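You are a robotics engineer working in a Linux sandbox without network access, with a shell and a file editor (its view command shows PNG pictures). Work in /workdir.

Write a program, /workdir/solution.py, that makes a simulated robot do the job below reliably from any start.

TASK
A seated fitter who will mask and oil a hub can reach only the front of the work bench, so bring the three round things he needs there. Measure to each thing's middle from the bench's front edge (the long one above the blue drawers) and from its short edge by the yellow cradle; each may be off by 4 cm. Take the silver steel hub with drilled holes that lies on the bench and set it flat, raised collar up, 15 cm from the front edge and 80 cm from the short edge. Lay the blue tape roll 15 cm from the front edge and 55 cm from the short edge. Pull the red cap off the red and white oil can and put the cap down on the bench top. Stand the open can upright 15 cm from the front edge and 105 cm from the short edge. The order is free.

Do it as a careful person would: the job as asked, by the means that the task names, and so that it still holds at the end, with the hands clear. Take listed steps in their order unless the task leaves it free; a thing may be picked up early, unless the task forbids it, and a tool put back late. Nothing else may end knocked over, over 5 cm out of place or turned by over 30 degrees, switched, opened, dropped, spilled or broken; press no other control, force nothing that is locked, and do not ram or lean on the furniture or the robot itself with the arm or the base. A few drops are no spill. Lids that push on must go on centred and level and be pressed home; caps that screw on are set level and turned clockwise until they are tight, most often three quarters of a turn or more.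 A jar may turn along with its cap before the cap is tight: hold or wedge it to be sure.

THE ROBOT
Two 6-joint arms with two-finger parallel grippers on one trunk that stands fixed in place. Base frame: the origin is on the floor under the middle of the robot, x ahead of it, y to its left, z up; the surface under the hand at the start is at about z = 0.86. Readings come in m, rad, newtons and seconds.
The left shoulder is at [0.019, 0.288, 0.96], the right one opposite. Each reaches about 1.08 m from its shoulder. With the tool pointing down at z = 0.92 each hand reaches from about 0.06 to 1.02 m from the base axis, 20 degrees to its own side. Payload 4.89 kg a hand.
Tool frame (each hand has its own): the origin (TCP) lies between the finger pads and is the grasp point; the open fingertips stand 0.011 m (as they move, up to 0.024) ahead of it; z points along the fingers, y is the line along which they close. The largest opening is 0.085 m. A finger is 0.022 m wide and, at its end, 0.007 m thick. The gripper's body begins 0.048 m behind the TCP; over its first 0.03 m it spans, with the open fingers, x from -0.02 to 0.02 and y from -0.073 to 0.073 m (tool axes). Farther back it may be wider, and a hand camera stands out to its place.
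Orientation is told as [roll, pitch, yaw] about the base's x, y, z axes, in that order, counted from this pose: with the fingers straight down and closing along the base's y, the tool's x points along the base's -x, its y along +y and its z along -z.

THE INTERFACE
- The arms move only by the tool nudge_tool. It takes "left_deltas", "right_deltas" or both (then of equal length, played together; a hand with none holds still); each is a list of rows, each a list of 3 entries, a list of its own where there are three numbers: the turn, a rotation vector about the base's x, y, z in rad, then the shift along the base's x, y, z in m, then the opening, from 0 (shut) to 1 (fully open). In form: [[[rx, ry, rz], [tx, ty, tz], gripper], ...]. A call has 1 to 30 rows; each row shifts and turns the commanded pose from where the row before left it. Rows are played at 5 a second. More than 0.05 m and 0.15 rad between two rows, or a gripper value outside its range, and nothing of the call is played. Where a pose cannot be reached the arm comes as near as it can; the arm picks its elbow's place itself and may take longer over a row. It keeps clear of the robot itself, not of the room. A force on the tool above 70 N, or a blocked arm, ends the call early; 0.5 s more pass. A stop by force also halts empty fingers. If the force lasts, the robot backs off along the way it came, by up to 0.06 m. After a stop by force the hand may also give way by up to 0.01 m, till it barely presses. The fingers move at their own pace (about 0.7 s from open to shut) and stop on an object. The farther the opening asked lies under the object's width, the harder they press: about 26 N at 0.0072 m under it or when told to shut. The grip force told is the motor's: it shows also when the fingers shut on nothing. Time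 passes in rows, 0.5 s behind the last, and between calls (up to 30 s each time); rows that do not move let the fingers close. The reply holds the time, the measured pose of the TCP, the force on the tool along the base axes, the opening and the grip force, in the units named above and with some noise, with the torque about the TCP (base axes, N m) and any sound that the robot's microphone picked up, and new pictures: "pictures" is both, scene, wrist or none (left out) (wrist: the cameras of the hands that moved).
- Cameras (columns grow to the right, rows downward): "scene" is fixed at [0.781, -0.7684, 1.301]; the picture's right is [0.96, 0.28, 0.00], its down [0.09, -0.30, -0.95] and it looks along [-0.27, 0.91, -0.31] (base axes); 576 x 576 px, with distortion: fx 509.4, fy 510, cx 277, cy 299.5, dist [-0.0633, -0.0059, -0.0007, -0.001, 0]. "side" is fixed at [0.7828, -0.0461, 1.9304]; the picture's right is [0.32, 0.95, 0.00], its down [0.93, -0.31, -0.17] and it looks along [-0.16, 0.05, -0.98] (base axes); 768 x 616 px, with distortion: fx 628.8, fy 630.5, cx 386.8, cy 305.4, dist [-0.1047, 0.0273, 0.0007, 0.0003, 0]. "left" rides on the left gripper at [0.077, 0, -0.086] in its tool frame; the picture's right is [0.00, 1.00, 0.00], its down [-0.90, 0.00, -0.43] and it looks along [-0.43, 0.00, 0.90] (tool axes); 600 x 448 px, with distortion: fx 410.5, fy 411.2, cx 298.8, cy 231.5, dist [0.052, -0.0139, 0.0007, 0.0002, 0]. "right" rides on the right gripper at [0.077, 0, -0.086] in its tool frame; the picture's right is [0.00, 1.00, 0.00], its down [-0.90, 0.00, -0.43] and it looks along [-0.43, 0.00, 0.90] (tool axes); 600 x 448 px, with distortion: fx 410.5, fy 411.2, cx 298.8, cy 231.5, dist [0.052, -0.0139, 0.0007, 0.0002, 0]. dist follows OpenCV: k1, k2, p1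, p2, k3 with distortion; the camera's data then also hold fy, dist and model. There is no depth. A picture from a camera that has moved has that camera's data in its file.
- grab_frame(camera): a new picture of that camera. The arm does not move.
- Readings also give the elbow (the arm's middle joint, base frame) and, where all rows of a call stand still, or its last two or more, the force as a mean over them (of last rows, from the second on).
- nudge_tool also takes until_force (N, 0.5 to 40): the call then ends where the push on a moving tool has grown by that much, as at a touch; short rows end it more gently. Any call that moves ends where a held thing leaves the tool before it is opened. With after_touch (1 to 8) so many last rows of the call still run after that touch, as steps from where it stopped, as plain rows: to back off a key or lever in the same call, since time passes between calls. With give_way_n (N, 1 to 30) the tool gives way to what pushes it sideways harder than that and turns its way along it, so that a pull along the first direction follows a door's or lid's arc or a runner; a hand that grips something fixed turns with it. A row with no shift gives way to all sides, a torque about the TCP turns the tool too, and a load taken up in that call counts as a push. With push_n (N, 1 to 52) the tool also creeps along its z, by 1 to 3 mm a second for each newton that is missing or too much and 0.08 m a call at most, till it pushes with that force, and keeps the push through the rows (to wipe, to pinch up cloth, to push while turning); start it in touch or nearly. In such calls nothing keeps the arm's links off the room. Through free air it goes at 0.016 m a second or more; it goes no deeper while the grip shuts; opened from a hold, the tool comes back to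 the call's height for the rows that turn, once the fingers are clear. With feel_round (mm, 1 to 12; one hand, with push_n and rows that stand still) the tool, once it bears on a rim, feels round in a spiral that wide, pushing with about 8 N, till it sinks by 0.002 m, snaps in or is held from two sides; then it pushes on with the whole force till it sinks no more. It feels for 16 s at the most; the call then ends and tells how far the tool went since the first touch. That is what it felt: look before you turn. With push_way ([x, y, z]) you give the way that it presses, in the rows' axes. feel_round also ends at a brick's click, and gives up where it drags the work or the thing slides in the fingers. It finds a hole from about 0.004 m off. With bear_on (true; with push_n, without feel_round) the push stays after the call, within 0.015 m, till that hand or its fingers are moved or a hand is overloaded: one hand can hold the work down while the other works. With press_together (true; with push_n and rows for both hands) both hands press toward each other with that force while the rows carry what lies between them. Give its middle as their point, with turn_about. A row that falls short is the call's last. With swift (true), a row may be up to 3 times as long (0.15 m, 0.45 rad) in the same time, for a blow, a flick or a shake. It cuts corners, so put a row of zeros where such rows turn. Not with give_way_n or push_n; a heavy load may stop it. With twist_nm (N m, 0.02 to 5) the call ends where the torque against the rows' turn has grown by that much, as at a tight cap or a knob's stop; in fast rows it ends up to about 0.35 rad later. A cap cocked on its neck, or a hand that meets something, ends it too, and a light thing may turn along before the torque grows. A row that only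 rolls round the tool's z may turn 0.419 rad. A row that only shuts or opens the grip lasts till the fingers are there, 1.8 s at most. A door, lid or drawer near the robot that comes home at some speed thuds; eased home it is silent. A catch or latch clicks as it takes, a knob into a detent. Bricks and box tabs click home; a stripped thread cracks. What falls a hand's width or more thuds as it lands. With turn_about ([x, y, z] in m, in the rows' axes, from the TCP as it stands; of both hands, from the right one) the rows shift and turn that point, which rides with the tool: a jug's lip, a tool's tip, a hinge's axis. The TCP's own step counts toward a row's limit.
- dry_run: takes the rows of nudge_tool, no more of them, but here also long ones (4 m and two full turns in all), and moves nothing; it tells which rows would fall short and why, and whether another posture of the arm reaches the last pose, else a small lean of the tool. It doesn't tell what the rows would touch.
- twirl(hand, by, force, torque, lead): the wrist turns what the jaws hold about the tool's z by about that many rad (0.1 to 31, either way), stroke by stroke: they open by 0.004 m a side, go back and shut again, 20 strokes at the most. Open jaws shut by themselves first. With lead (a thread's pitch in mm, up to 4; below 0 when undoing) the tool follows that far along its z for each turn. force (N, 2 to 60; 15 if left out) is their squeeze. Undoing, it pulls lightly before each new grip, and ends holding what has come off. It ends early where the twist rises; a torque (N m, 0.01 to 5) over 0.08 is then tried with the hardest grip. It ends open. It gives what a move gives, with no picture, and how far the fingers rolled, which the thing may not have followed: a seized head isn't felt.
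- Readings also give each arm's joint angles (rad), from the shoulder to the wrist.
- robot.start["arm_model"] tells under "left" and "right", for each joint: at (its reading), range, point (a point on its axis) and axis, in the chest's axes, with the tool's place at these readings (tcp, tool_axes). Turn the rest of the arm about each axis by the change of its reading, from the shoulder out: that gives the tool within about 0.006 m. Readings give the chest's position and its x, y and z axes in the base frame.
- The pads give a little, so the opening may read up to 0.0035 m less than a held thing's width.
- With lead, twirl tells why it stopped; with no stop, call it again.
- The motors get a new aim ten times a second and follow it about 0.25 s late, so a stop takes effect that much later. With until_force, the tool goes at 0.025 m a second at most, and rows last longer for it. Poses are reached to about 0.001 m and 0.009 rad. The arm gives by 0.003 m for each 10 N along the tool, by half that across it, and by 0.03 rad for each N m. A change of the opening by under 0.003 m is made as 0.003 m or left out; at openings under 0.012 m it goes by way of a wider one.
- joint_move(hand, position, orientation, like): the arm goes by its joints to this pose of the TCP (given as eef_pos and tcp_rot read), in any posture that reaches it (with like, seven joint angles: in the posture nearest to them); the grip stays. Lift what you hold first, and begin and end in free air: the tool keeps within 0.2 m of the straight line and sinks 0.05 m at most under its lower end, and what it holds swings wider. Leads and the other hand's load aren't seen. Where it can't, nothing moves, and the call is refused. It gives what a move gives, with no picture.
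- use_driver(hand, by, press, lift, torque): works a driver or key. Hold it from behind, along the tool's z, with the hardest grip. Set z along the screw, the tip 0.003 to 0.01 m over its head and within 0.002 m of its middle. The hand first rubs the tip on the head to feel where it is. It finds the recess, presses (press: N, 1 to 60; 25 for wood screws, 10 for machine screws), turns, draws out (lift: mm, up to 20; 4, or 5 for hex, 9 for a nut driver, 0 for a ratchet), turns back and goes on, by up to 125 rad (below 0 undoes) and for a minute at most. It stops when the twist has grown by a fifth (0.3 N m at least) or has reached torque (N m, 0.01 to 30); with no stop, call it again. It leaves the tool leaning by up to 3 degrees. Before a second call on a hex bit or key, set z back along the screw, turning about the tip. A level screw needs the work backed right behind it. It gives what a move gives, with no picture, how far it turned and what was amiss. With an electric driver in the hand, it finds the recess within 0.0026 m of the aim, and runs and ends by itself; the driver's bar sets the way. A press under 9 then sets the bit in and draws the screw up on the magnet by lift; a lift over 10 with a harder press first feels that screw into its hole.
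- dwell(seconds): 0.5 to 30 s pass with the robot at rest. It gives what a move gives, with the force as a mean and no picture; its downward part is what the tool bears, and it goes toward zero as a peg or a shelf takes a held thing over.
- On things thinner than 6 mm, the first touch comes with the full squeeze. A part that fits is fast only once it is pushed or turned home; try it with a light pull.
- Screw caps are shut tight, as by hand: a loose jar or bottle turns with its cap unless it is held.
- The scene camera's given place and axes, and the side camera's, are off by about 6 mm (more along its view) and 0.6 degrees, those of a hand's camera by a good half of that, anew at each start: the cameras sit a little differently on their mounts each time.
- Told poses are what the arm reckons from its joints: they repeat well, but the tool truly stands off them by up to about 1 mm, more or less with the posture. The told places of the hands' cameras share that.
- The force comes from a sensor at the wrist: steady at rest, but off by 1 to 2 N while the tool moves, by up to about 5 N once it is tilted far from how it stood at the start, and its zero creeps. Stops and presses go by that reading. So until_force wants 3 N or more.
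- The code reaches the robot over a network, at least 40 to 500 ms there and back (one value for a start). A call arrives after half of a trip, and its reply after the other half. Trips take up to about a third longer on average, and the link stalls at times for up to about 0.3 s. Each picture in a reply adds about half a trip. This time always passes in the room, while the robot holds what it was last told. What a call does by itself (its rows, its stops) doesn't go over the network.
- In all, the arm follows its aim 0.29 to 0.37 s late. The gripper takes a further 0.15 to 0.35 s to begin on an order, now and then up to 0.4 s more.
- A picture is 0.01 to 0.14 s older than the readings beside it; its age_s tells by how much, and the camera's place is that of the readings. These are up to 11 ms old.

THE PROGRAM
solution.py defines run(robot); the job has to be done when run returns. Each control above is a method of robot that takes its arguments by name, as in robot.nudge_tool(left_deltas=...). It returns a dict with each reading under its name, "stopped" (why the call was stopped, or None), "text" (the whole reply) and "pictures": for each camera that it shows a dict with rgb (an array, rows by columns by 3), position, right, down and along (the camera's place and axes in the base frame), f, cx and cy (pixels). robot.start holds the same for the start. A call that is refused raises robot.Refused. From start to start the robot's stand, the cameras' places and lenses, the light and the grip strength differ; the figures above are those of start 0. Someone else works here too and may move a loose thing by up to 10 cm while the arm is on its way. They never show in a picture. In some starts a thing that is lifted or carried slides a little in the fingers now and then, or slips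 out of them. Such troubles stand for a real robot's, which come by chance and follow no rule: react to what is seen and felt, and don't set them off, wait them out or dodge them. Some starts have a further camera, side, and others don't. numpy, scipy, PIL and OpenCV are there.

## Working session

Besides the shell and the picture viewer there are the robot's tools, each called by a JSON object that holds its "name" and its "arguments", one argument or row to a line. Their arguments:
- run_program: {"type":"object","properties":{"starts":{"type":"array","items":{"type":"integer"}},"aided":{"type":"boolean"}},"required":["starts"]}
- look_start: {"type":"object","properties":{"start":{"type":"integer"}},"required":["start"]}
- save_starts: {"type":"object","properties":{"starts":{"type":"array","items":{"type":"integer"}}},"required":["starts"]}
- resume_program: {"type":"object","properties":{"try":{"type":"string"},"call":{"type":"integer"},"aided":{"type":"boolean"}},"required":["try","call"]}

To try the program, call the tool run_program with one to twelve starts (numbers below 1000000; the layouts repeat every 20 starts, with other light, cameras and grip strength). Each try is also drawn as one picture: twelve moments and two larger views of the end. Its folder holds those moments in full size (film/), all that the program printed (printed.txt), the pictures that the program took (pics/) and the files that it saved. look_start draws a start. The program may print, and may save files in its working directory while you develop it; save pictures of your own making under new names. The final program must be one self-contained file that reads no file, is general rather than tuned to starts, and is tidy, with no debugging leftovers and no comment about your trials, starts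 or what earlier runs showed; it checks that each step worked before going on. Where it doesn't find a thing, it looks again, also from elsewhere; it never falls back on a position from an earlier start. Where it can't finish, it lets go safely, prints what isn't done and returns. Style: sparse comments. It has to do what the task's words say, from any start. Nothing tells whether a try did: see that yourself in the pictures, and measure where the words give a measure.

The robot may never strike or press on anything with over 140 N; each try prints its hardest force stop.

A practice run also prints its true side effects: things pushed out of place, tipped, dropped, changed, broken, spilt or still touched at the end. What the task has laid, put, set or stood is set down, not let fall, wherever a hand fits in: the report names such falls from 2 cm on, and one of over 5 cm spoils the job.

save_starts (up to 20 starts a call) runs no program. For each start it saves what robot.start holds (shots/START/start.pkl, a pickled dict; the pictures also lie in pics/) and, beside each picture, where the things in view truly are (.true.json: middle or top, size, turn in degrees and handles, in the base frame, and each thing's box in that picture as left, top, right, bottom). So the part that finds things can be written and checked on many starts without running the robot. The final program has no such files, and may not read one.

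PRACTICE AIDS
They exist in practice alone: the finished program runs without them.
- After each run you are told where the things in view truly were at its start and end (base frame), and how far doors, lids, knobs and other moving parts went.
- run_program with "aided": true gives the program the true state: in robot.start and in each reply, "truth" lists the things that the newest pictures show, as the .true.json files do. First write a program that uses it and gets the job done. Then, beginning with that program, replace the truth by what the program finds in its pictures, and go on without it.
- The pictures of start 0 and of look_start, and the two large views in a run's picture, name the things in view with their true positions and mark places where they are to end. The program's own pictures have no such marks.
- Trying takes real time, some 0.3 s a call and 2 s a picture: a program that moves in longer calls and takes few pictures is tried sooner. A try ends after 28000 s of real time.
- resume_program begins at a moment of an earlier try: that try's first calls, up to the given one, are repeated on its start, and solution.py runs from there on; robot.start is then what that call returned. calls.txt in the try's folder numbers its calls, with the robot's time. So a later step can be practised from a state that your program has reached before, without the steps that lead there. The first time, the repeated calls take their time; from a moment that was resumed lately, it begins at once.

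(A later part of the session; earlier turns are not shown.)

View /tmp/m_scene.png

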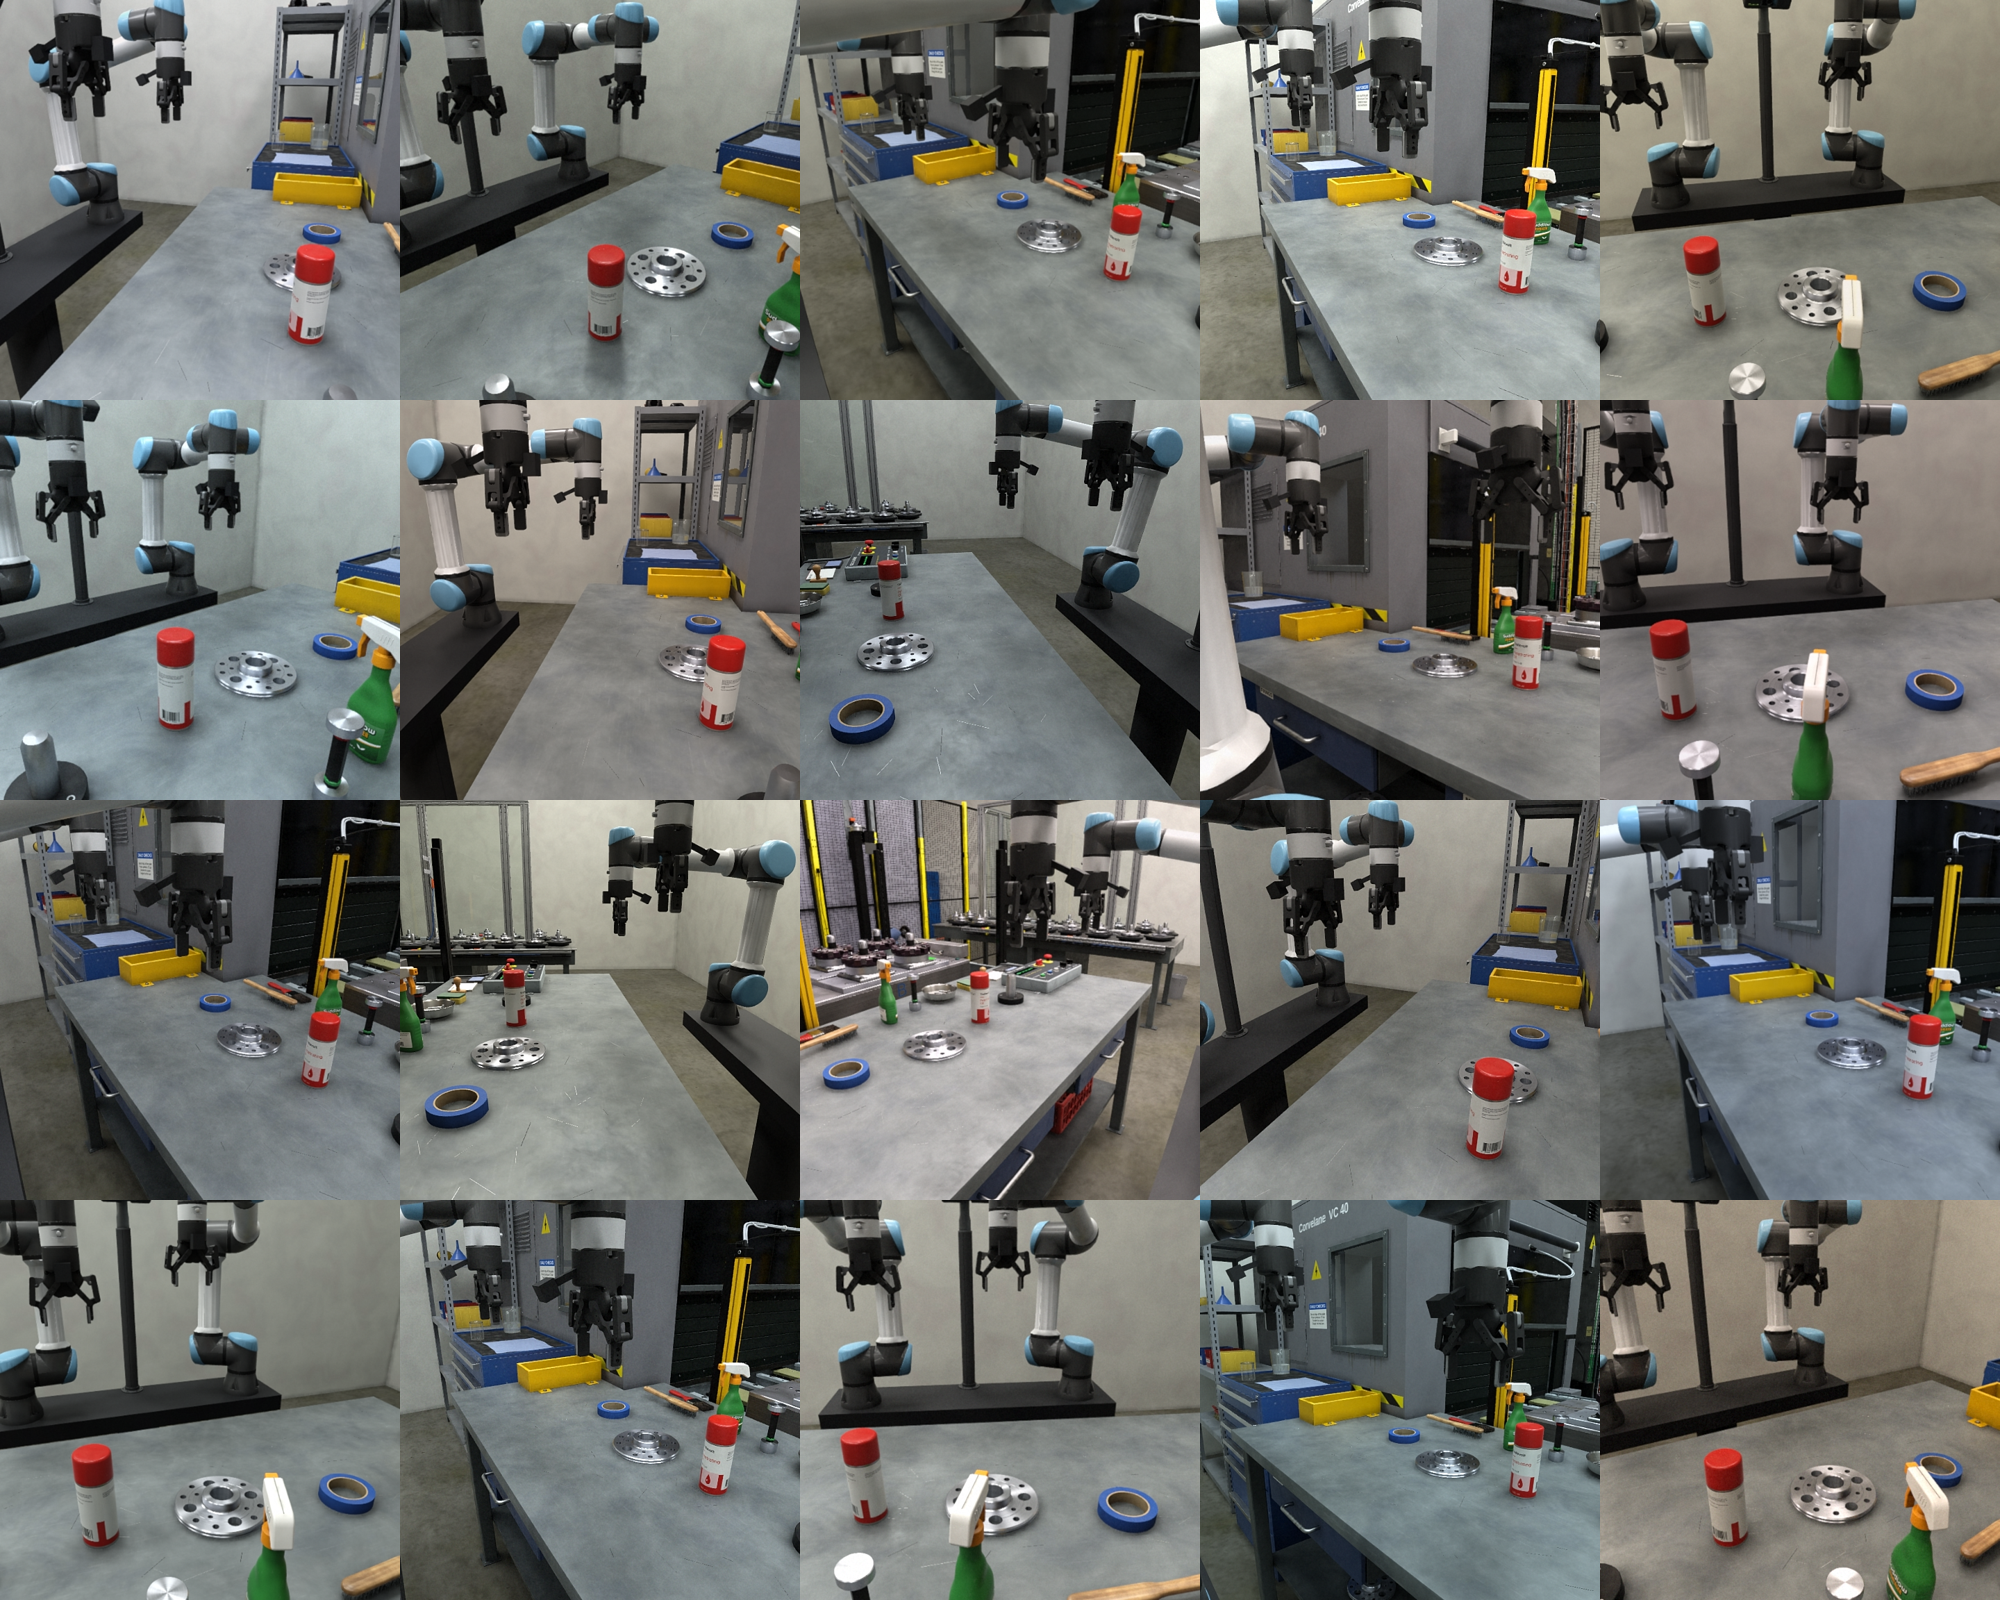

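View /tmp/m_side.png

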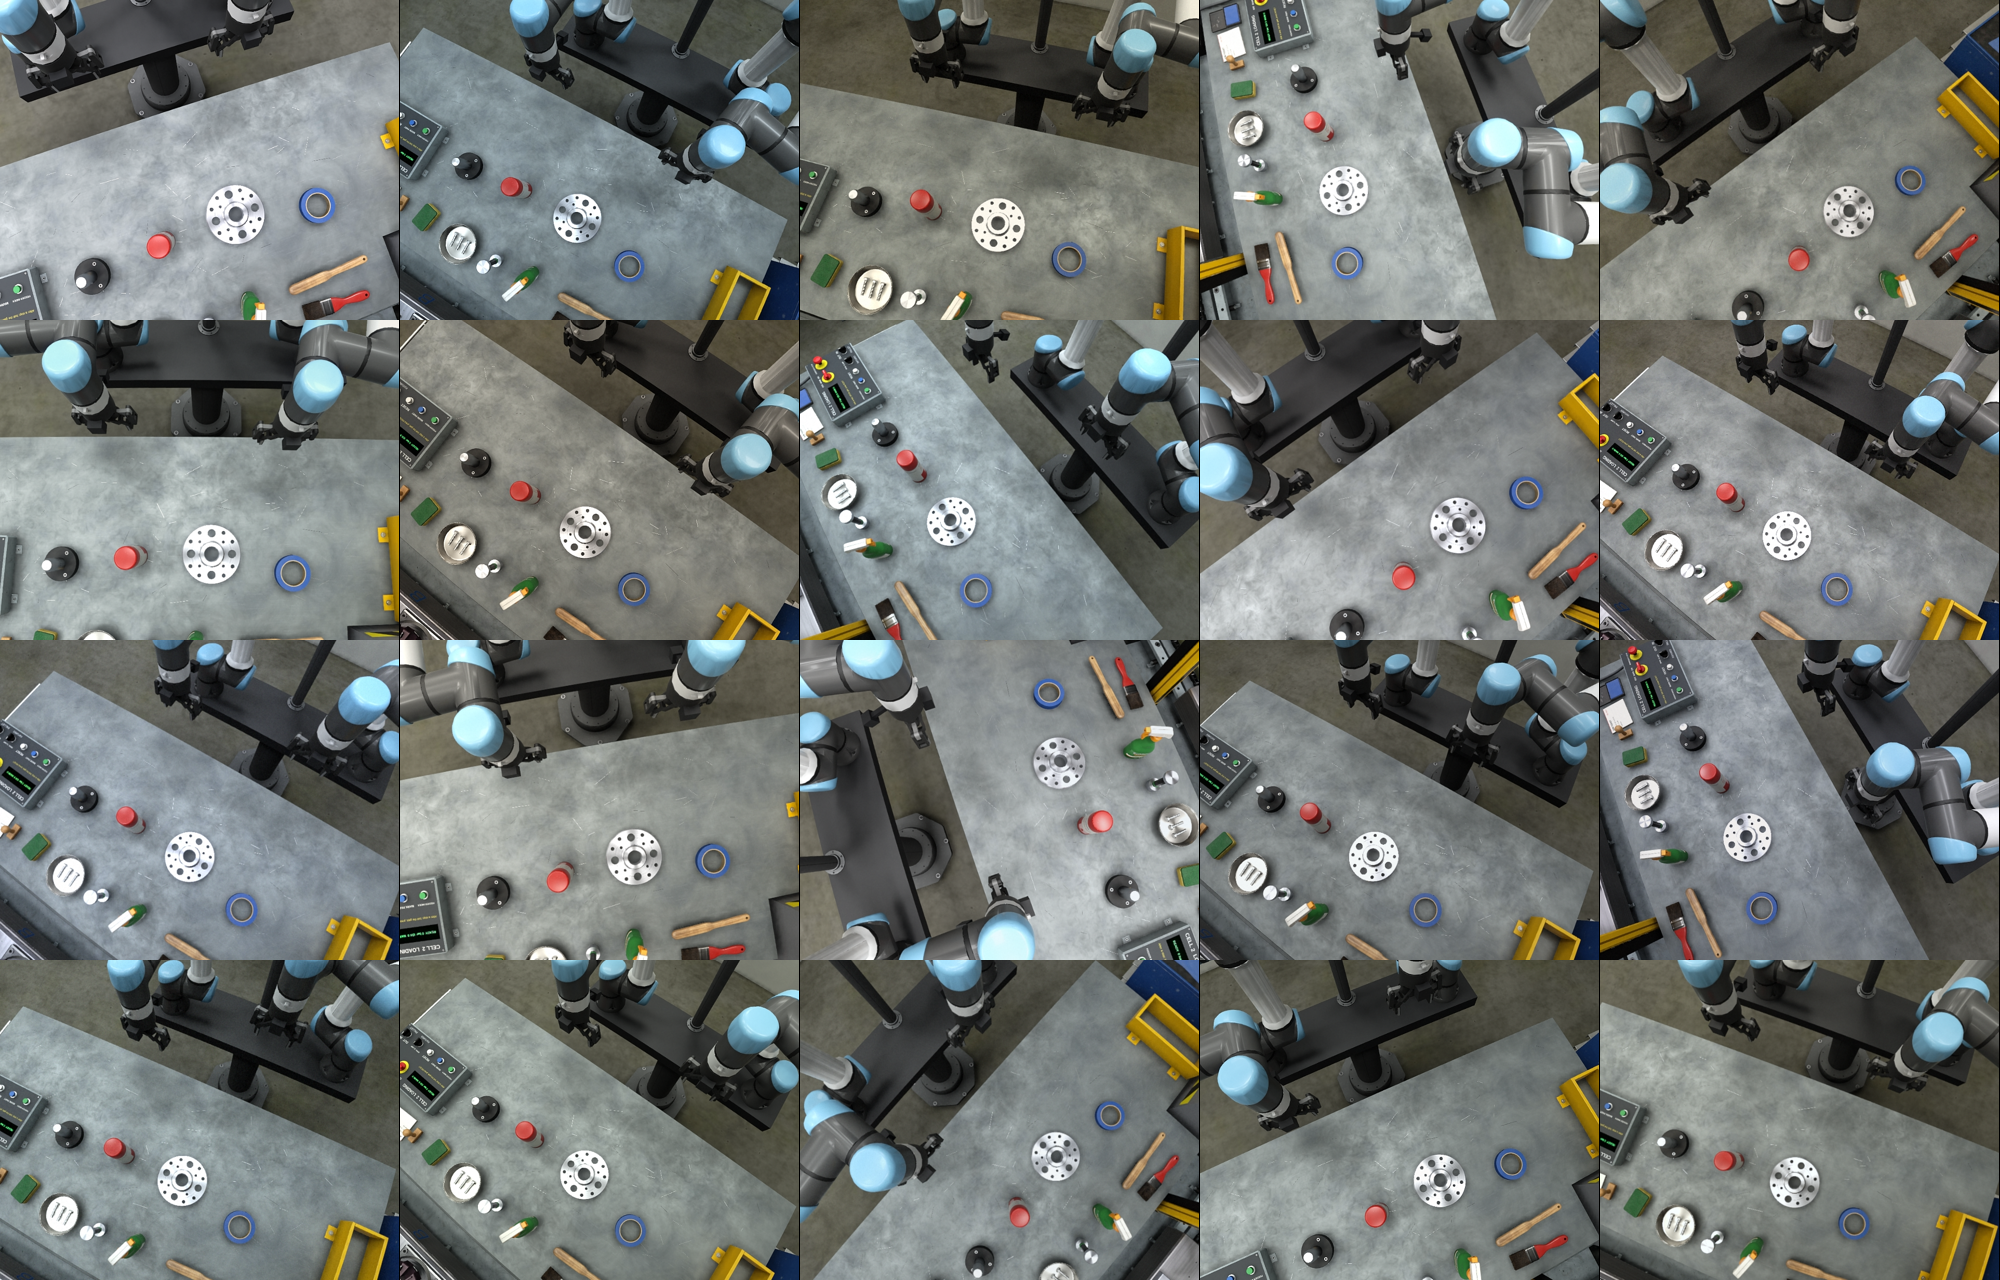

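```bash
mkdir -p /workdir/dev && cd /workdir/dev && cat > kin.py <<'EOF'
import pickle, numpy as np
from scipy.spatial.transform import Rotation as Rot
from scipy.optimize import least_squares
S=pickle.load(open('/workdir/shots/0/start.pkl','rb'))
M=S['arm_model']; CH=np.array([0,0,0.96])
R0=np.diag([-1.,1,-1])
def fk(h,q):
    m=M[h]; P=np.array(m['point']); A=np.array(m['axis']); R=np.eye(3); t=np.zeros(3); pts=[]
    for i in range(7):
        pts.append(R@P[i]+t+CH)
        Ri=Rot.from_rotvec(A[i]*(q[i]-m['at'][i])).as_matrix()
        t=t+R@(P[i]-Ri@P[i]); R=R@Ri
    return R@np.array(m['tcp'])+t+CH, R@np.array(m['tool_axes']).T, np.array(pts)
def ik(h,p,R,q0):
    def f(q):
        a,b,_=fk(h,q); return np.r_[a-p,0.3*Rot.from_matrix(b@R.T).as_rotvec(),1e-4*(q-q0)]
    r=least_squares(f,np.array(q0,float)); return r.x,np.linalg.norm(r.fun[:6])
def path(h,q,p,R,n=15):
    p0,Ra,_=fk(h,q); w=Rot.from_matrix(R@Ra.T).as_rotvec(); Q=[]
    for s in np.linspace(0,1,n)[1:]:
        q,e=ik(h,p0+s*(p-p0),Rot.from_rotvec(s*w).as_matrix()@Ra,q); Q.append(np.r_[q,e])
    Q=np.array(Q); rg=np.array(M[h]['range'])
    mar=np.minimum(Q[:,:7]-rg[:,0],rg[:,1]-Q[:,:7]).min(0); mar[2]=9
    return q,mar.min(),Q[:,7].max(),np.abs(np.sin(Q[:,5])).min()
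def ori(yaw,pitch=0,spin=0):
    return Rot.from_euler('z',yaw,degrees=True).as_matrix()@Rot.from_euler('y',-pitch,degrees=True).as_matrix()@Rot.from_euler('z',spin,degrees=True).as_matrix()@R0
if __name__=='__main__':
    np.set_printoptions(precision=2,suppress=True,linewidth=160)
    for spin in (0,180,-180):
      for yaw in (0,20,40,60):
        q=np.array(M['right']['at']); print('spin',spin,'yaw',yaw)
        d=np.array([np.cos(np.radians(yaw)),np.sin(np.radians(yaw)),0])
        can=np.array([.83,-.23,.94]); g=np.array([.57,-.28,.94])
        for nm,p,R in [('a',[.55,-.35,1.15],ori(yaw/2,0,spin/2)),('b',[.6,-.35,1.1],ori(yaw,40,spin*.9)),('pre',can-.15*d,ori(yaw,75,spin)),('can',can,ori(yaw,75,spin)),('goal',g,ori(yaw,75,spin)),('back',g-.1*d,ori(yaw,75,spin))]:
            q,mar,e,sg=path('right',q,np.array(p),R,8)
            if nm not in 'ab': print('  ',nm,q,'mar %.2f err %.3f sing %.2f'%(mar,e,sg),fk('right',q)[2][4:].ravel())
EOF
python3 kin.py
```

```text
spin 0 yaw 0
   pre [ 0.14  0.71 -0.    2.16  4.17  1.71  0.04] mar 0.57 err 0.000 sing 0.99 [ 0.44 -0.36  0.91  0.42 -0.23  0.91  0.54 -0.23  0.98]
   can [ 0.1   0.85 -0.    1.73  3.89  1.67  0.03] mar 0.63 err 0.000 sing 0.99 [ 0.58 -0.36  0.91  0.57 -0.23  0.91  0.69 -0.23  0.98]
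   goal [ 0.02  0.65 -0.    2.5   4.46  1.59  0.01] mar 0.30 err 0.000 sing 1.00 [ 0.31 -0.41  0.91  0.31 -0.28  0.91  0.43 -0.28  0.98]
   back [ 0.03  0.73 -0.    2.75  4.79  1.6   0.01] mar -0.02 err 0.000 sing 1.00 [ 0.21 -0.41  0.91  0.21 -0.28  0.91  0.33 -0.28  0.98]
spin 0 yaw 20
   pre [-0.19  0.69 -0.    2.22  4.17  1.05 -0.15] mar 0.54 err 0.000 sing 0.87 [ 0.42 -0.48  0.91  0.44 -0.36  0.91  0.56 -0.33  0.98]
   can [-0.04  0.84 -0.    1.76  3.89  1.19 -0.11] mar 0.63 err 0.000 sing 0.88 [ 0.58 -0.44  0.91  0.58 -0.31  0.91  0.7  -0.28  0.98]
   goal [-0.27  0.65 -0.    2.55  4.45  0.98 -0.18] mar 0.31 err 0.000 sing 0.83 [ 0.29 -0.47  0.91  0.32 -0.35  0.91  0.44 -0.33  0.98]
   back [-0.61  0.86  0.    2.87  4.86  0.66 -0.36] mar -0.10 err 0.000 sing 0.61 [ 0.15 -0.47  0.91  0.22 -0.37  0.91  0.35 -0.36  0.98]
spin 0 yaw 40
   pre [-0.4   0.7   0.    2.09  3.83  0.53 -0.47] mar 0.64 err 0.000 sing 0.51 [ 0.44 -0.57  0.92  0.49 -0.46  0.92  0.61 -0.41  0.98]
   can [-0.16  0.86  0.    1.7   3.74  0.75 -0.29] mar 0.83 err 0.000 sing 0.54 [ 0.59 -0.5   0.91  0.61 -0.37  0.91  0.72 -0.32  0.98]
   goal [-0.45  0.6   0.    2.52  4.11  0.49 -0.52] mar 0.34 err 0.000 sing 0.47 [ 0.29 -0.52  0.92  0.34 -0.41  0.92  0.46 -0.37  0.98]
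   back [-0.82  0.24  0.    2.83  3.28  0.27 -1.35] mar 0.04 err 0.000 sing 0.26 [ 0.15 -0.51  0.98  0.25 -0.42  0.98  0.39 -0.43  0.98]
spin 0 yaw 60
   pre [-0.47  0.64  0.    1.88  2.72  0.27 -1.36] mar 0.88 err 0.000 sing 0.26 [ 0.49 -0.63  0.98  0.55 -0.52  0.98  0.69 -0.48  0.98]
   can [-0.23  0.87  0.    1.59  3.29  0.39 -0.7 ] mar 1.01 err 0.000 sing 0.27 [ 0.62 -0.54  0.93  0.65 -0.42  0.93  0.76 -0.35  0.98]
   goal [-0.5   0.33  0.    2.45  2.87  0.26 -1.48] mar 0.41 err 0.000 sing 0.26 [ 0.3  -0.55  0.99  0.37 -0.43  0.99  0.5  -0.4   0.98]
   back [-0.78  0.09  0.    2.4   1.74  0.36 -2.35] mar 0.40 err 0.000 sing 0.26 [ 0.26 -0.61  1.07  0.35 -0.52  1.07  0.45 -0.49  0.98]
spin 180 yaw 0
   pre [ 0.14  0.71  0.    2.16  4.17  1.71 -3.1 ] mar -0.05 err 0.000 sing 0.99 [ 0.44 -0.36  0.91  0.42 -0.23  0.91  0.54 -0.23  0.98]
   can [ 0.1   0.85  0.    1.73  3.89  1.67 -3.11] mar -0.06 err 0.000 sing 0.99 [ 0.58 -0.36  0.91  0.57 -0.23  0.91  0.69 -0.23  0.98]
   goal [ 0.02  0.65  0.    2.5   4.46  1.59 -3.14] mar -0.08 err 0.000 sing 1.00 [ 0.31 -0.41  0.91  0.31 -0.28  0.91  0.43 -0.28  0.98]
   back [ 0.03  0.73  0.    2.75  4.79  1.6  -3.13] mar -0.08 err 0.000 sing 1.00 [ 0.21 -0.41  0.91  0.21 -0.28  0.91  0.33 -0.28  0.98]
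spin 180 yaw 20
   pre [-0.19  0.69  0.    2.22  4.17  1.05 -3.29] mar -0.30 err 0.000 sing 0.87 [ 0.42 -0.48  0.91  0.44 -0.36  0.91  0.56 -0.33  0.98]
   can [-0.04  0.84  0.    1.76  3.89  1.19 -3.25] mar -0.23 err 0.000 sing 0.88 [ 0.58 -0.44  0.91  0.58 -0.31  0.91  0.7  -0.28  0.98]
   goal [-0.27  0.65  0.    2.55  4.45  0.98 -3.32] mar -0.27 err 0.000 sing 0.83 [ 0.29 -0.47  0.91  0.32 -0.35  0.91  0.44 -0.33  0.98]
   back [-0.61  0.86  0.    2.87  4.86  0.66 -3.5 ] mar -0.44 err 0.000 sing 0.61 [ 0.15 -0.47  0.91  0.22 -0.37  0.91  0.35 -0.36  0.98]
spin 180 yaw 40
   pre [-0.4   0.7  -0.    2.09  3.83  0.53 -3.61] mar -0.76 err 0.000 sing 0.51 [ 0.44 -0.57  0.92  0.49 -0.46  0.92  0.61 -0.41  0.98]
   can [-0.16  0.86 -0.    1.7   3.74  0.75 -3.43] mar -0.52 err 0.000 sing 0.54 [ 0.59 -0.5   0.91  0.61 -0.37  0.91  0.72 -0.32  0.98]
   goal [-0.45  0.6  -0.    2.52  4.11  0.49 -3.66] mar -0.61 err 0.000 sing 0.47 [ 0.29 -0.52  0.92  0.34 -0.41  0.92  0.46 -0.37  0.98]
   back [-0.82  0.24 -0.    2.83  3.28  0.27 -4.49] mar -1.44 err 0.000 sing 0.26 [ 0.15 -0.51  0.98  0.25 -0.42  0.98  0.39 -0.43  0.98]
spin 180 yaw 60
   pre [-0.47  0.64 -0.    1.88  2.72  0.27 -4.5 ] mar -1.45 err 0.000 sing 0.26 [ 0.49 -0.63  0.98  0.55 -0.52  0.98  0.69 -0.48  0.98]
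   can [-0.23  0.87 -0.    1.59  3.29  0.39 -3.84] mar -1.32 err 0.000 sing 0.27 [ 0.62 -0.54  0.93  0.65 -0.42  0.93  0.76 -0.35  0.98]
   goal [-0.5   0.33 -0.    2.45  2.87  0.26 -4.63] mar -1.57 err 0.000 sing 0.26 [ 0.3  -0.55  0.99  0.37 -0.43  0.99  0.5  -0.4   0.98]
   back [-0.78  0.09 -0.    2.4   1.74  0.36 -5.5 ] mar -2.44 err 0.000 sing 0.26 [ 0.26 -0.61  1.07  0.35 -0.52  1.07  0.45 -0.49  0.98]
spin -180 yaw 0
   pre [ 0.14  0.71 -0.    2.16  4.17  1.71  3.18] mar -0.12 err 0.000 sing 0.99 [ 0.44 -0.36  0.91  0.42 -0.23  0.91  0.54 -0.23  0.98]
   can [ 0.1   0.85 -0.    1.73  3.89  1.67  3.17] mar -0.12 err 0.000 sing 0.99 [ 0.58 -0.36  0.91  0.57 -0.23  0.91  0.69 -0.23  0.98]
   goal [ 0.02  0.65 -0.    2.5   4.46  1.59  3.15] mar -0.11 err 0.000 sing 1.00 [ 0.31 -0.41  0.91  0.31 -0.28  0.91  0.43 -0.28  0.98]
   back [ 0.03  0.73 -0.    2.75  4.79  1.6   3.15] mar -0.10 err 0.000 sing 1.00 [ 0.21 -0.41  0.91  0.21 -0.28  0.91  0.33 -0.28  0.98]
spin -180 yaw 20
   pre [-0.19  0.69 -0.    2.22  4.17  1.05  2.99] mar 0.07 err 0.000 sing 0.85 [ 0.42 -0.48  0.91  0.44 -0.36  0.91  0.56 -0.33  0.98]
   can [-0.04  0.84 -0.    1.76  3.89  1.19  3.03] mar 0.02 err 0.000 sing 0.88 [ 0.58 -0.44  0.91  0.58 -0.31  0.91  0.7  -0.28  0.98]
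   goal [-0.27  0.65 -0.    2.55  4.45  0.98  2.96] mar 0.02 err 0.000 sing 0.83 [ 0.29 -0.47  0.91  0.32 -0.35  0.91  0.44 -0.33  0.98]
   back [-0.61  0.86 -0.    2.87  4.86  0.66  2.79] mar -0.10 err 0.000 sing 0.61 [ 0.15 -0.47  0.91  0.22 -0.37  0.91  0.35 -0.36  0.98]
spin -180 yaw 40
   pre [-0.4   0.7  -0.    2.09  3.83  0.53  2.67] mar 0.38 err 0.000 sing 0.51 [ 0.44 -0.57  0.92  0.49 -0.46  0.92  0.61 -0.41  0.98]
   can [-0.16  0.86 -0.    1.7   3.74  0.75  2.85] mar 0.20 err 0.000 sing 0.54 [ 0.59 -0.5   0.91  0.61 -0.37  0.91  0.72 -0.32  0.98]
   goal [-0.45  0.6  -0.    2.52  4.11  0.49  2.62] mar 0.22 err 0.000 sing 0.47 [ 0.29 -0.52  0.92  0.34 -0.41  0.92  0.46 -0.37  0.98]
   back [-0.82  0.24 -0.    2.83  3.28  0.27  1.79] mar 0.04 err 0.000 sing 0.26 [ 0.15 -0.51  0.98  0.25 -0.42  0.98  0.39 -0.43  0.98]
spin -180 yaw 60
   pre [-0.47  0.64 -0.    1.88  2.72  0.27  1.78] mar 0.90 err 0.000 sing 0.26 [ 0.49 -0.63  0.98  0.55 -0.52  0.98  0.69 -0.48  0.98]
   can [-0.23  0.87 -0.    1.59  3.29  0.39  2.44] mar 0.61 err 0.000 sing 0.27 [ 0.62 -0.54  0.93  0.65 -0.42  0.93  0.76 -0.35  0.98]
   goal [-0.5   0.33 -0.    2.45  2.87  0.26  1.66] mar 0.41 err 0.000 sing 0.26 [ 0.3  -0.55  0.99  0.37 -0.43  0.99  0.5  -0.4   0.98]
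   back [-0.78  0.09 -0.    2.4   1.74  0.36  0.79] mar 0.40 err 0.000 sing 0.26 [ 0.26 -0.61  1.07  0.35 -0.52  1.07  0.45 -0.49  0.98]
```

```bash
cd /workdir && cat > dev/base.py <<'EOF'
import pickle
import numpy as np
from scipy.spatial.transform import Rotation as Rot
R0=np.diag([-1.,1,-1])
def ori(yaw=0,pitch=0,spin=0):
    return Rot.from_euler('ZYZ',[yaw,-pitch,spin],degrees=True).as_matrix()@R0
class B:
    def __init__(s,robot):
        s.r=robot; s.last=robot.start; s.g={'left':1.0,'right':1.0}; s.n=0; s.T={}; s.take(robot.start)
    def take(s,rep):
        s.last={**s.last,**rep}
        for t in rep.get('truth') or []: s.T[t['name']]=t
        return rep
    def pose(s,h):
        return np.array(s.last[h+'_eef_pos']),Rot.from_euler('xyz',s.last[h+'_tcp_rot']).as_matrix()@R0
    def show(s,h,tag=''):
        L=s.last; print(tag,h,'t',L['time'],L[h+'_eef_pos'],L[h+'_tcp_rot'],'F',L[h+'_ft_force'],'M',L[h+'_moment'],'o',L[h+'_opening'],L[h+'_finger_force'],'q',L[h+'_joint angles'],L['stopped'])
    def go(s,h,p,R=None,step=.04,turn=.12,tag='go',**kw):
        p0,Ra=s.pose(h); R=Ra if R is None else R
        d=np.array(p)-p0; w=Rot.from_matrix(R@Ra.T).as_rotvec()
        n=int(max(1,np.ceil(np.linalg.norm(d)/step),np.ceil(np.linalg.norm(w)/turn)))
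        rows=[[(w/n).tolist(),(d/n).tolist(),s.g[h]]]*n
        for i in range(0,n,30):
            rep=s.take(s.r.nudge_tool(**{h+'_deltas':rows[i:i+30]},**kw))
            if rep['stopped']: break
        s.show(h,tag); return rep
    def grip(s,h,g):
        s.g[h]=g; rep=s.take(s.r.nudge_tool(**{h+'_deltas':[[[0,0,0],[0,0,0],g]]*3})); s.show(h,'grip'); return rep
    def pic(s,c,tag=''):
        rep=s.take(s.r.grab_frame(camera=c)); p=dict(rep['pictures'][c]); p['truth']=dict(s.T)
        pickle.dump(p,open(f'v{s.n:02d}_{c}_{tag}.pkl','wb')); s.n+=1; return rep
EOF
cat dev/base.py > solution.py && cat >> solution.py <<'EOF'
def run(robot):
    b=B(robot); print(robot.start.get('truth'))
    rep=b.go('left',[.5,.62,1.25],ori()); print(rep['text']); print([k for k in rep])
    rep=b.pic('left','corner'); print(rep['text'],[k for k in rep])
    b.go('left',[.68,.2,1.25],ori()); b.pic('left','survey')
    b.go('right',[.68,-.3,1.25],ori()); b.pic('right','survey')
    b.go('right',[.5,-.4,1.2],ori())
    t=np.array(b.T['masking tape']['centre']); h=np.array(b.T['drilled steel hub']['centre']); c=np.array(b.T['penetrating oil can']['centre'])
    b.go('left',[t[0],t[1],1.0],ori()); b.pic('left','tape')
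    b.go('left',[t[0],t[1]+.047,.93],ori()); b.pic('left','tape')
    b.go('left',[h[0]-.05,h[1],1.05],ori()); b.pic('left','hub')
    b.go('left',[h[0],h[1],.95],ori()); b.pic('left','hub')
    b.go('left',[h[0]-.12,h[1],.96],ori(0,35)); b.pic('left','hub')
    b.go('left',[.6,.1,1.15],ori())
    b.go('left',[c[0],c[1],1.12],ori()); b.pic('left','can')
    b.go('left',[.5,.3,1.2],ori())
    R=ori(15,80,180)
    try:
        rep=b.take(robot.joint_move(hand='right',position=[.6,-.33,1.15],orientation=Rot.from_matrix(R@R0.T).as_euler('xyz').tolist(),like=[0,.3,0,1.9,.6,-1.3,0]))
        print(rep['text'])
        d=R[:,2]*[1,1,0]
        b.go('right',c-.2*d+[0,0,.05],R); b.pic('right','canside'); b.pic('scene')
        b.go('right',c-.09*d,R); b.pic('right','canside'); b.pic('scene')
    except robot.Refused as e:
        print('refused',e)
EOF
```

```text
(no output)
```

{"name": "run_program", "arguments": {
  "starts": [0],
  "aided": true
}}

```text
start 0: the program ran to its end; ended at 42 s after 28 calls; force stops 0; side effects: none; picture: runs/002_start0/film.png
truly, at the start (base frame, m): drilled steel hub middle [0.82, 0.06, 0.877], turned -90.0 degrees; work bench top [0.84, -0.25, 0.86], turned -90.0 degrees; masking tape middle [0.88, 0.32, 0.872], turned -90.0 degrees; penetrating oil can middle [0.83, -0.18, 0.941], turned -90.0 degrees
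truly, at the end (base frame, m): drilled steel hub middle [0.82, 0.06, 0.877], turned -90.0 degrees; work bench top [0.84, -0.25, 0.86], turned -90.0 degrees; masking tape middle [0.88, 0.32, 0.872], turned -90.0 degrees; penetrating oil can middle [0.83, -0.18, 0.941], turned -90.0 degrees; lid middle [0.83, -0.18, 1.013], turned -90.0 degrees; bore plug gauge middle [1.11, -0.13, 0.93], turned -90.0 degrees; bolt middle [1.13, -0.26, 0.883], turned -2.0 degrees; bolt middle [1.13, -0.29, 0.883], turned 0.0 degrees; small spray bottle trigger middle [1.061, 0.02, 1.04], turned to -0.0 degrees (shut 0.0, open 20.0); steel parts dish middle [1.13, -0.29, 0.881], turned -90.0 degrees; bolt middle [1.13, -0.32, 0.883], turned 2.0 degrees; small spray bottle middle [1.09, 0.01, 0.972], turned -20.0 degrees
truly, parts that move: small spray bottle trigger turns from 0 (shut) to 20 (open) degrees: -0 at the start, -0 to -0 on the way, -0 at the end; feeder index button slides from 0 (shut) to 4 (open) mm: -0 at the start, -0 to -0 on the way, -0 at the end
0] o 0.0852 0.0 q [-0.265, -0.164, 0.0, 1.578, 1.417, 1.567, -0.265] None
go left t 15.4 [0.8797, 0.319, 1.0005] [-0.002, -0.003, 0.0] F [-0.4, -0.1, 0.0] M [0.0, -0.03, 0.01] o 0.0852 0.1 q [-0.04, 0.86, 0.0, 0.698, 1.562, 1.569, -0.04] None
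go left t 17.0 [0.8801, 0.3673, 0.9304] [0.003, 0.002, 0.0] F [0.0, -0.5, 0.1] M [0.07, 0.01, 0.02] o 0.0852 0.0 q [-0.098, 0.867, 0.0, 0.862, 1.728, 1.574, -0.098] None
go left t 20.6 [0.7707, 0.0618, 1.0483] [0.001, 0.004, 0.0] F [-0.1, -0.1, 0.0] M [0.02, -0.01, 0.01] o 0.0852 0.0 q [0.298, 0.764, 0.0, 0.747, 1.506, 1.571, 0.298] None
go left t 23.1 [0.8192, 0.0585, 0.9513] [-0.004, -0.005, 0.0] F [-0.2, -0.1, -0.3] M [0.0, -0.01, -0.01] o 0.0852 0.0 q [0.284, 0.918, 0.0, 0.717, 1.641, 1.569, 0.284] None
go left t 26.1 [0.7004, 0.0605, 0.9585] [0.0, -0.605, -0.002] F [-0.4, 0.0, -1.5] M [0.03, -0.15, 0.03] o 0.0852 0.1 q [0.401, 0.494, 0.0, 1.705, 2.766, 1.794, 0.333] None
go left t 28.3 [0.5996, 0.0993, 1.1493] [-0.001, -0.009, 0.002] F [0.2, 0.0, -0.4] M [0.01, 0.05, -0.01] o 0.0852 0.1 q [0.321, 0.286, 0.0, 1.225, 1.52, 1.573, 0.323] None
go left t 30.4 [0.7242, -0.052, 1.1334] [0.002, -0.005, 0.002] F [-0.3, -0.3, 0.0] M [0.04, -0.01, 0.01] o 0.0852 0.0 q [0.454, 1.011, 0.0, 0.056, 1.07, 1.574, 0.456] None
go left t 33.8 [0.5002, 0.2995, 1.1999] [-0.001, 0.002, 0.0] F [0.0, 0.0, 0.2] M [0.02, 0.0, 0.0] o 0.0852 0.0 q [-0.031, -0.12, 0.0, 1.536, 1.414, 1.569, -0.031] None
time: 37.6
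left_eef_pos: [0.4999, 0.3002, 1.2001]
left_tcp_rot: [0.002, 0.003, 0.0]
left_ft_force: [-0.5, 0.1, -0.1]
left_moment: [-0.02, -0.06, 0.01]
left_opening: 0.0852
left_finger_force: 0.0
left_joint angles: [-0.031, -0.119, 0.0, 1.534, 1.412, 1.573, -0.031]
left_elbow: [0.01, 0.411, 1.3819]
right_eef_pos: [0.5998, -0.3302, 1.1504]
right_tcp_rot: [0.0, 1.396, -2.88]
right_ft_force: [1.3, 1.6, -2.0]
right_moment: [0.17, -0.27, -0.16]
right_opening: 0.0852
right_finger_force: 0.1
right_joint angles: [-0.356, -0.19, 0.0, 1.986, 0.012, -0.963, -0.122]
right_elbow: [-0.013, -0.3849, 1.377]
chest position: [0.0001, 0.0002, 0.9601]
chest axes: [[1.0, 0.0, 0.0], [0.0, 1.0, -0.0001], [0.0, 0.0001, 1.0]]
go right t 39.3 [0.64, -0.2313, 0.9908] [0.003, 1.397, -2.878] F [1.2, 1.6, -1.1] M [0.15, -0.17, -0.14] o 0.0852 0.1 q [-0.017, 0.148, 0.0, 2.112, 0.508, -1.297, -0.051] None
go right t 41.1 [0.744, -0.2027, 0.9404] [0.003, 1.397, -2.876] F [1.4, 2.1, -1.4] M [0.13, -0.2, -0.2] o 0.0852 0.3 q [0.047, 0.454, 0.0, 1.847, 0.552, -1.361, -0.038] None
```

```bash
cd /workdir && ls -R runs/002_start0 | head -70; head -c 2500 runs/002_start0/printed.txt | tail -c 1800; cat > dev/mont.py <<'EOF'
import sys,glob
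from PIL import Image
out=sys.argv[1]; cols=int(sys.argv[2]); w=int(sys.argv[3]); fs=sys.argv[4:]
ims=[Image.open(f).convert('RGB') for f in fs]
h=int(w*448/600)
M=Image.new('RGB',(cols*w,((len(ims)+cols-1)//cols)*h))
for i,im in enumerate(ims):
    im.thumbnail((w,h)); M.paste(im,((i%cols)*w,(i//cols)*h))
M.save(out)
EOF
python3 dev/mont.py /tmp/a.png 3 600 $(ls runs/002_start0/pics/*.png | grep -v /000_ | grep -v scene)
```

```text
runs/002_start0:
calls.txt
film
film.png
pics
printed.txt
solution.py
v00_left_corner.pkl
v01_left_survey.pkl
v02_right_survey.pkl
v03_left_tape.pkl
v04_left_tape.pkl
v05_left_hub.pkl
v06_left_hub.pkl
v07_left_hub.pkl
v08_left_can.pkl
v09_right_canside.pkl
v10_scene_.pkl
v11_right_canside.pkl
v12_scene_.pkl

runs/002_start0/film:
00_0s.png
01_7s.png
02_15s.png
03_15s.png
04_21s.png
05_26s.png
06_34s.png
07_39s.png
08_40s.png
09_40s.png
10_41s.png
11_42s.png

runs/002_start0/pics:
000_left.json
000_left.png
000_right.json
000_right.png
000_scene.json
000_scene.png
000_side.json
000_side.png
002_left.json
002_left.png
005_left.json
005_left.png
007_right.json
007_right.png
011_left.json
011_left.png
013_left.json
013_left.png
016_left.json
016_left.png
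018_left.json
018_left.png
021_left.json
021_left.png
024_left.json
024_left.png
030_right.json
030_right.png
031_scene.json
031_scene.png
033_right.json
033_right.png
034_scene.json
034_scene.png
eft_eef_pos: [0.5002, 0.621, 1.2502]
left_tcp_rot: [-0.004, 0.0, 0.0]
left_ft_force: [-0.2, -0.7, 0.0]
left_moment: [0.1, -0.01, 0.0]
left_opening: 0.0852
left_finger_force: 0.1
left_joint angles: [-0.71, -0.026, 0.0, 1.319, 1.29, 1.567, -0.71]
left_elbow: [0.0561, 0.407, 1.3851]
right_eef_pos: [0.423, -0.214, 1.2613]
right_tcp_rot: [0.0, 0.0, 0.0]
right_ft_force: [-0.2, -0.2, -0.6]
right_moment: [0.01, -0.02, 0.0]
right_opening: 0.0852
right_finger_force: 0.1
right_joint angles: [0.188, -0.18, 0.0, 1.426, 1.246, 1.571, 0.19]
right_elbow: [-0.016, -0.4271, 1.378]
left joints allow a turn about the tool's z of: [2.269, -3.665]
chest position: [0.0001, 0.0001, 0.9601]
chest axes: [[1.0, 0.0, 0.0001], [0.0, 1.0, 0.0001], [-0.0001, -0.0001, 1.0]]
['stopped', 'text', 'time', 'left_eef_pos', 'left_tcp_rot', 'left_ft_force', 'left_moment', 'left_opening', 'left_finger_force', 'left_joint angles', 'left_elbow', 'right_eef_pos', 'right_tcp_rot', 'right_ft_force', 'right_moment', 'right_opening', 'right_finger_force', 'right_joint angles', 'right_elbow', "left joints allow a turn about the tool's z of", 'chest position', 'chest axes', 'truth', 'pictures']
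taken ['stopped', 'text', 'taken', 'truth', 'pictures']
go left t 7.4 [0.6799, 0.1998, 1.2514] [0.005, 0.002, 0.002] F [-0.2, -0.3, -0.2] M [0.05, 0.0, 0.0] o 0.0852 0.1 q [0.138, 0.443, 0.0, 0.735, 1.178, 1.576, 0.14] None
go right t 9.8 [0.6804, -0.3001, 1.2509] [0.0, 0.002, 0.0] F [0.3, 1.0, -0.2] M [-0.15, 0.04, -0.01] o 0.0852 0.0 q [-0.023, 0.36, 0.0, 0.859, 1.218, 1.571, -0.023] None
go right t 11.9 [0.499, -0.4004, 1.1983] [0.001, -0.002, 0.0] F [0.3, 0.1, -0.1] M [-0.02, 0.07, 0.0] o 0.0852 0.0 q [-0.265, -0.164, 0.0, 1.578, 1.417, 1.567, -0.265] None
go left t 15.4 [0.8797, 0.319, 1.0005] [-0.002, -0.003, 0.0] F [-0.4,
```

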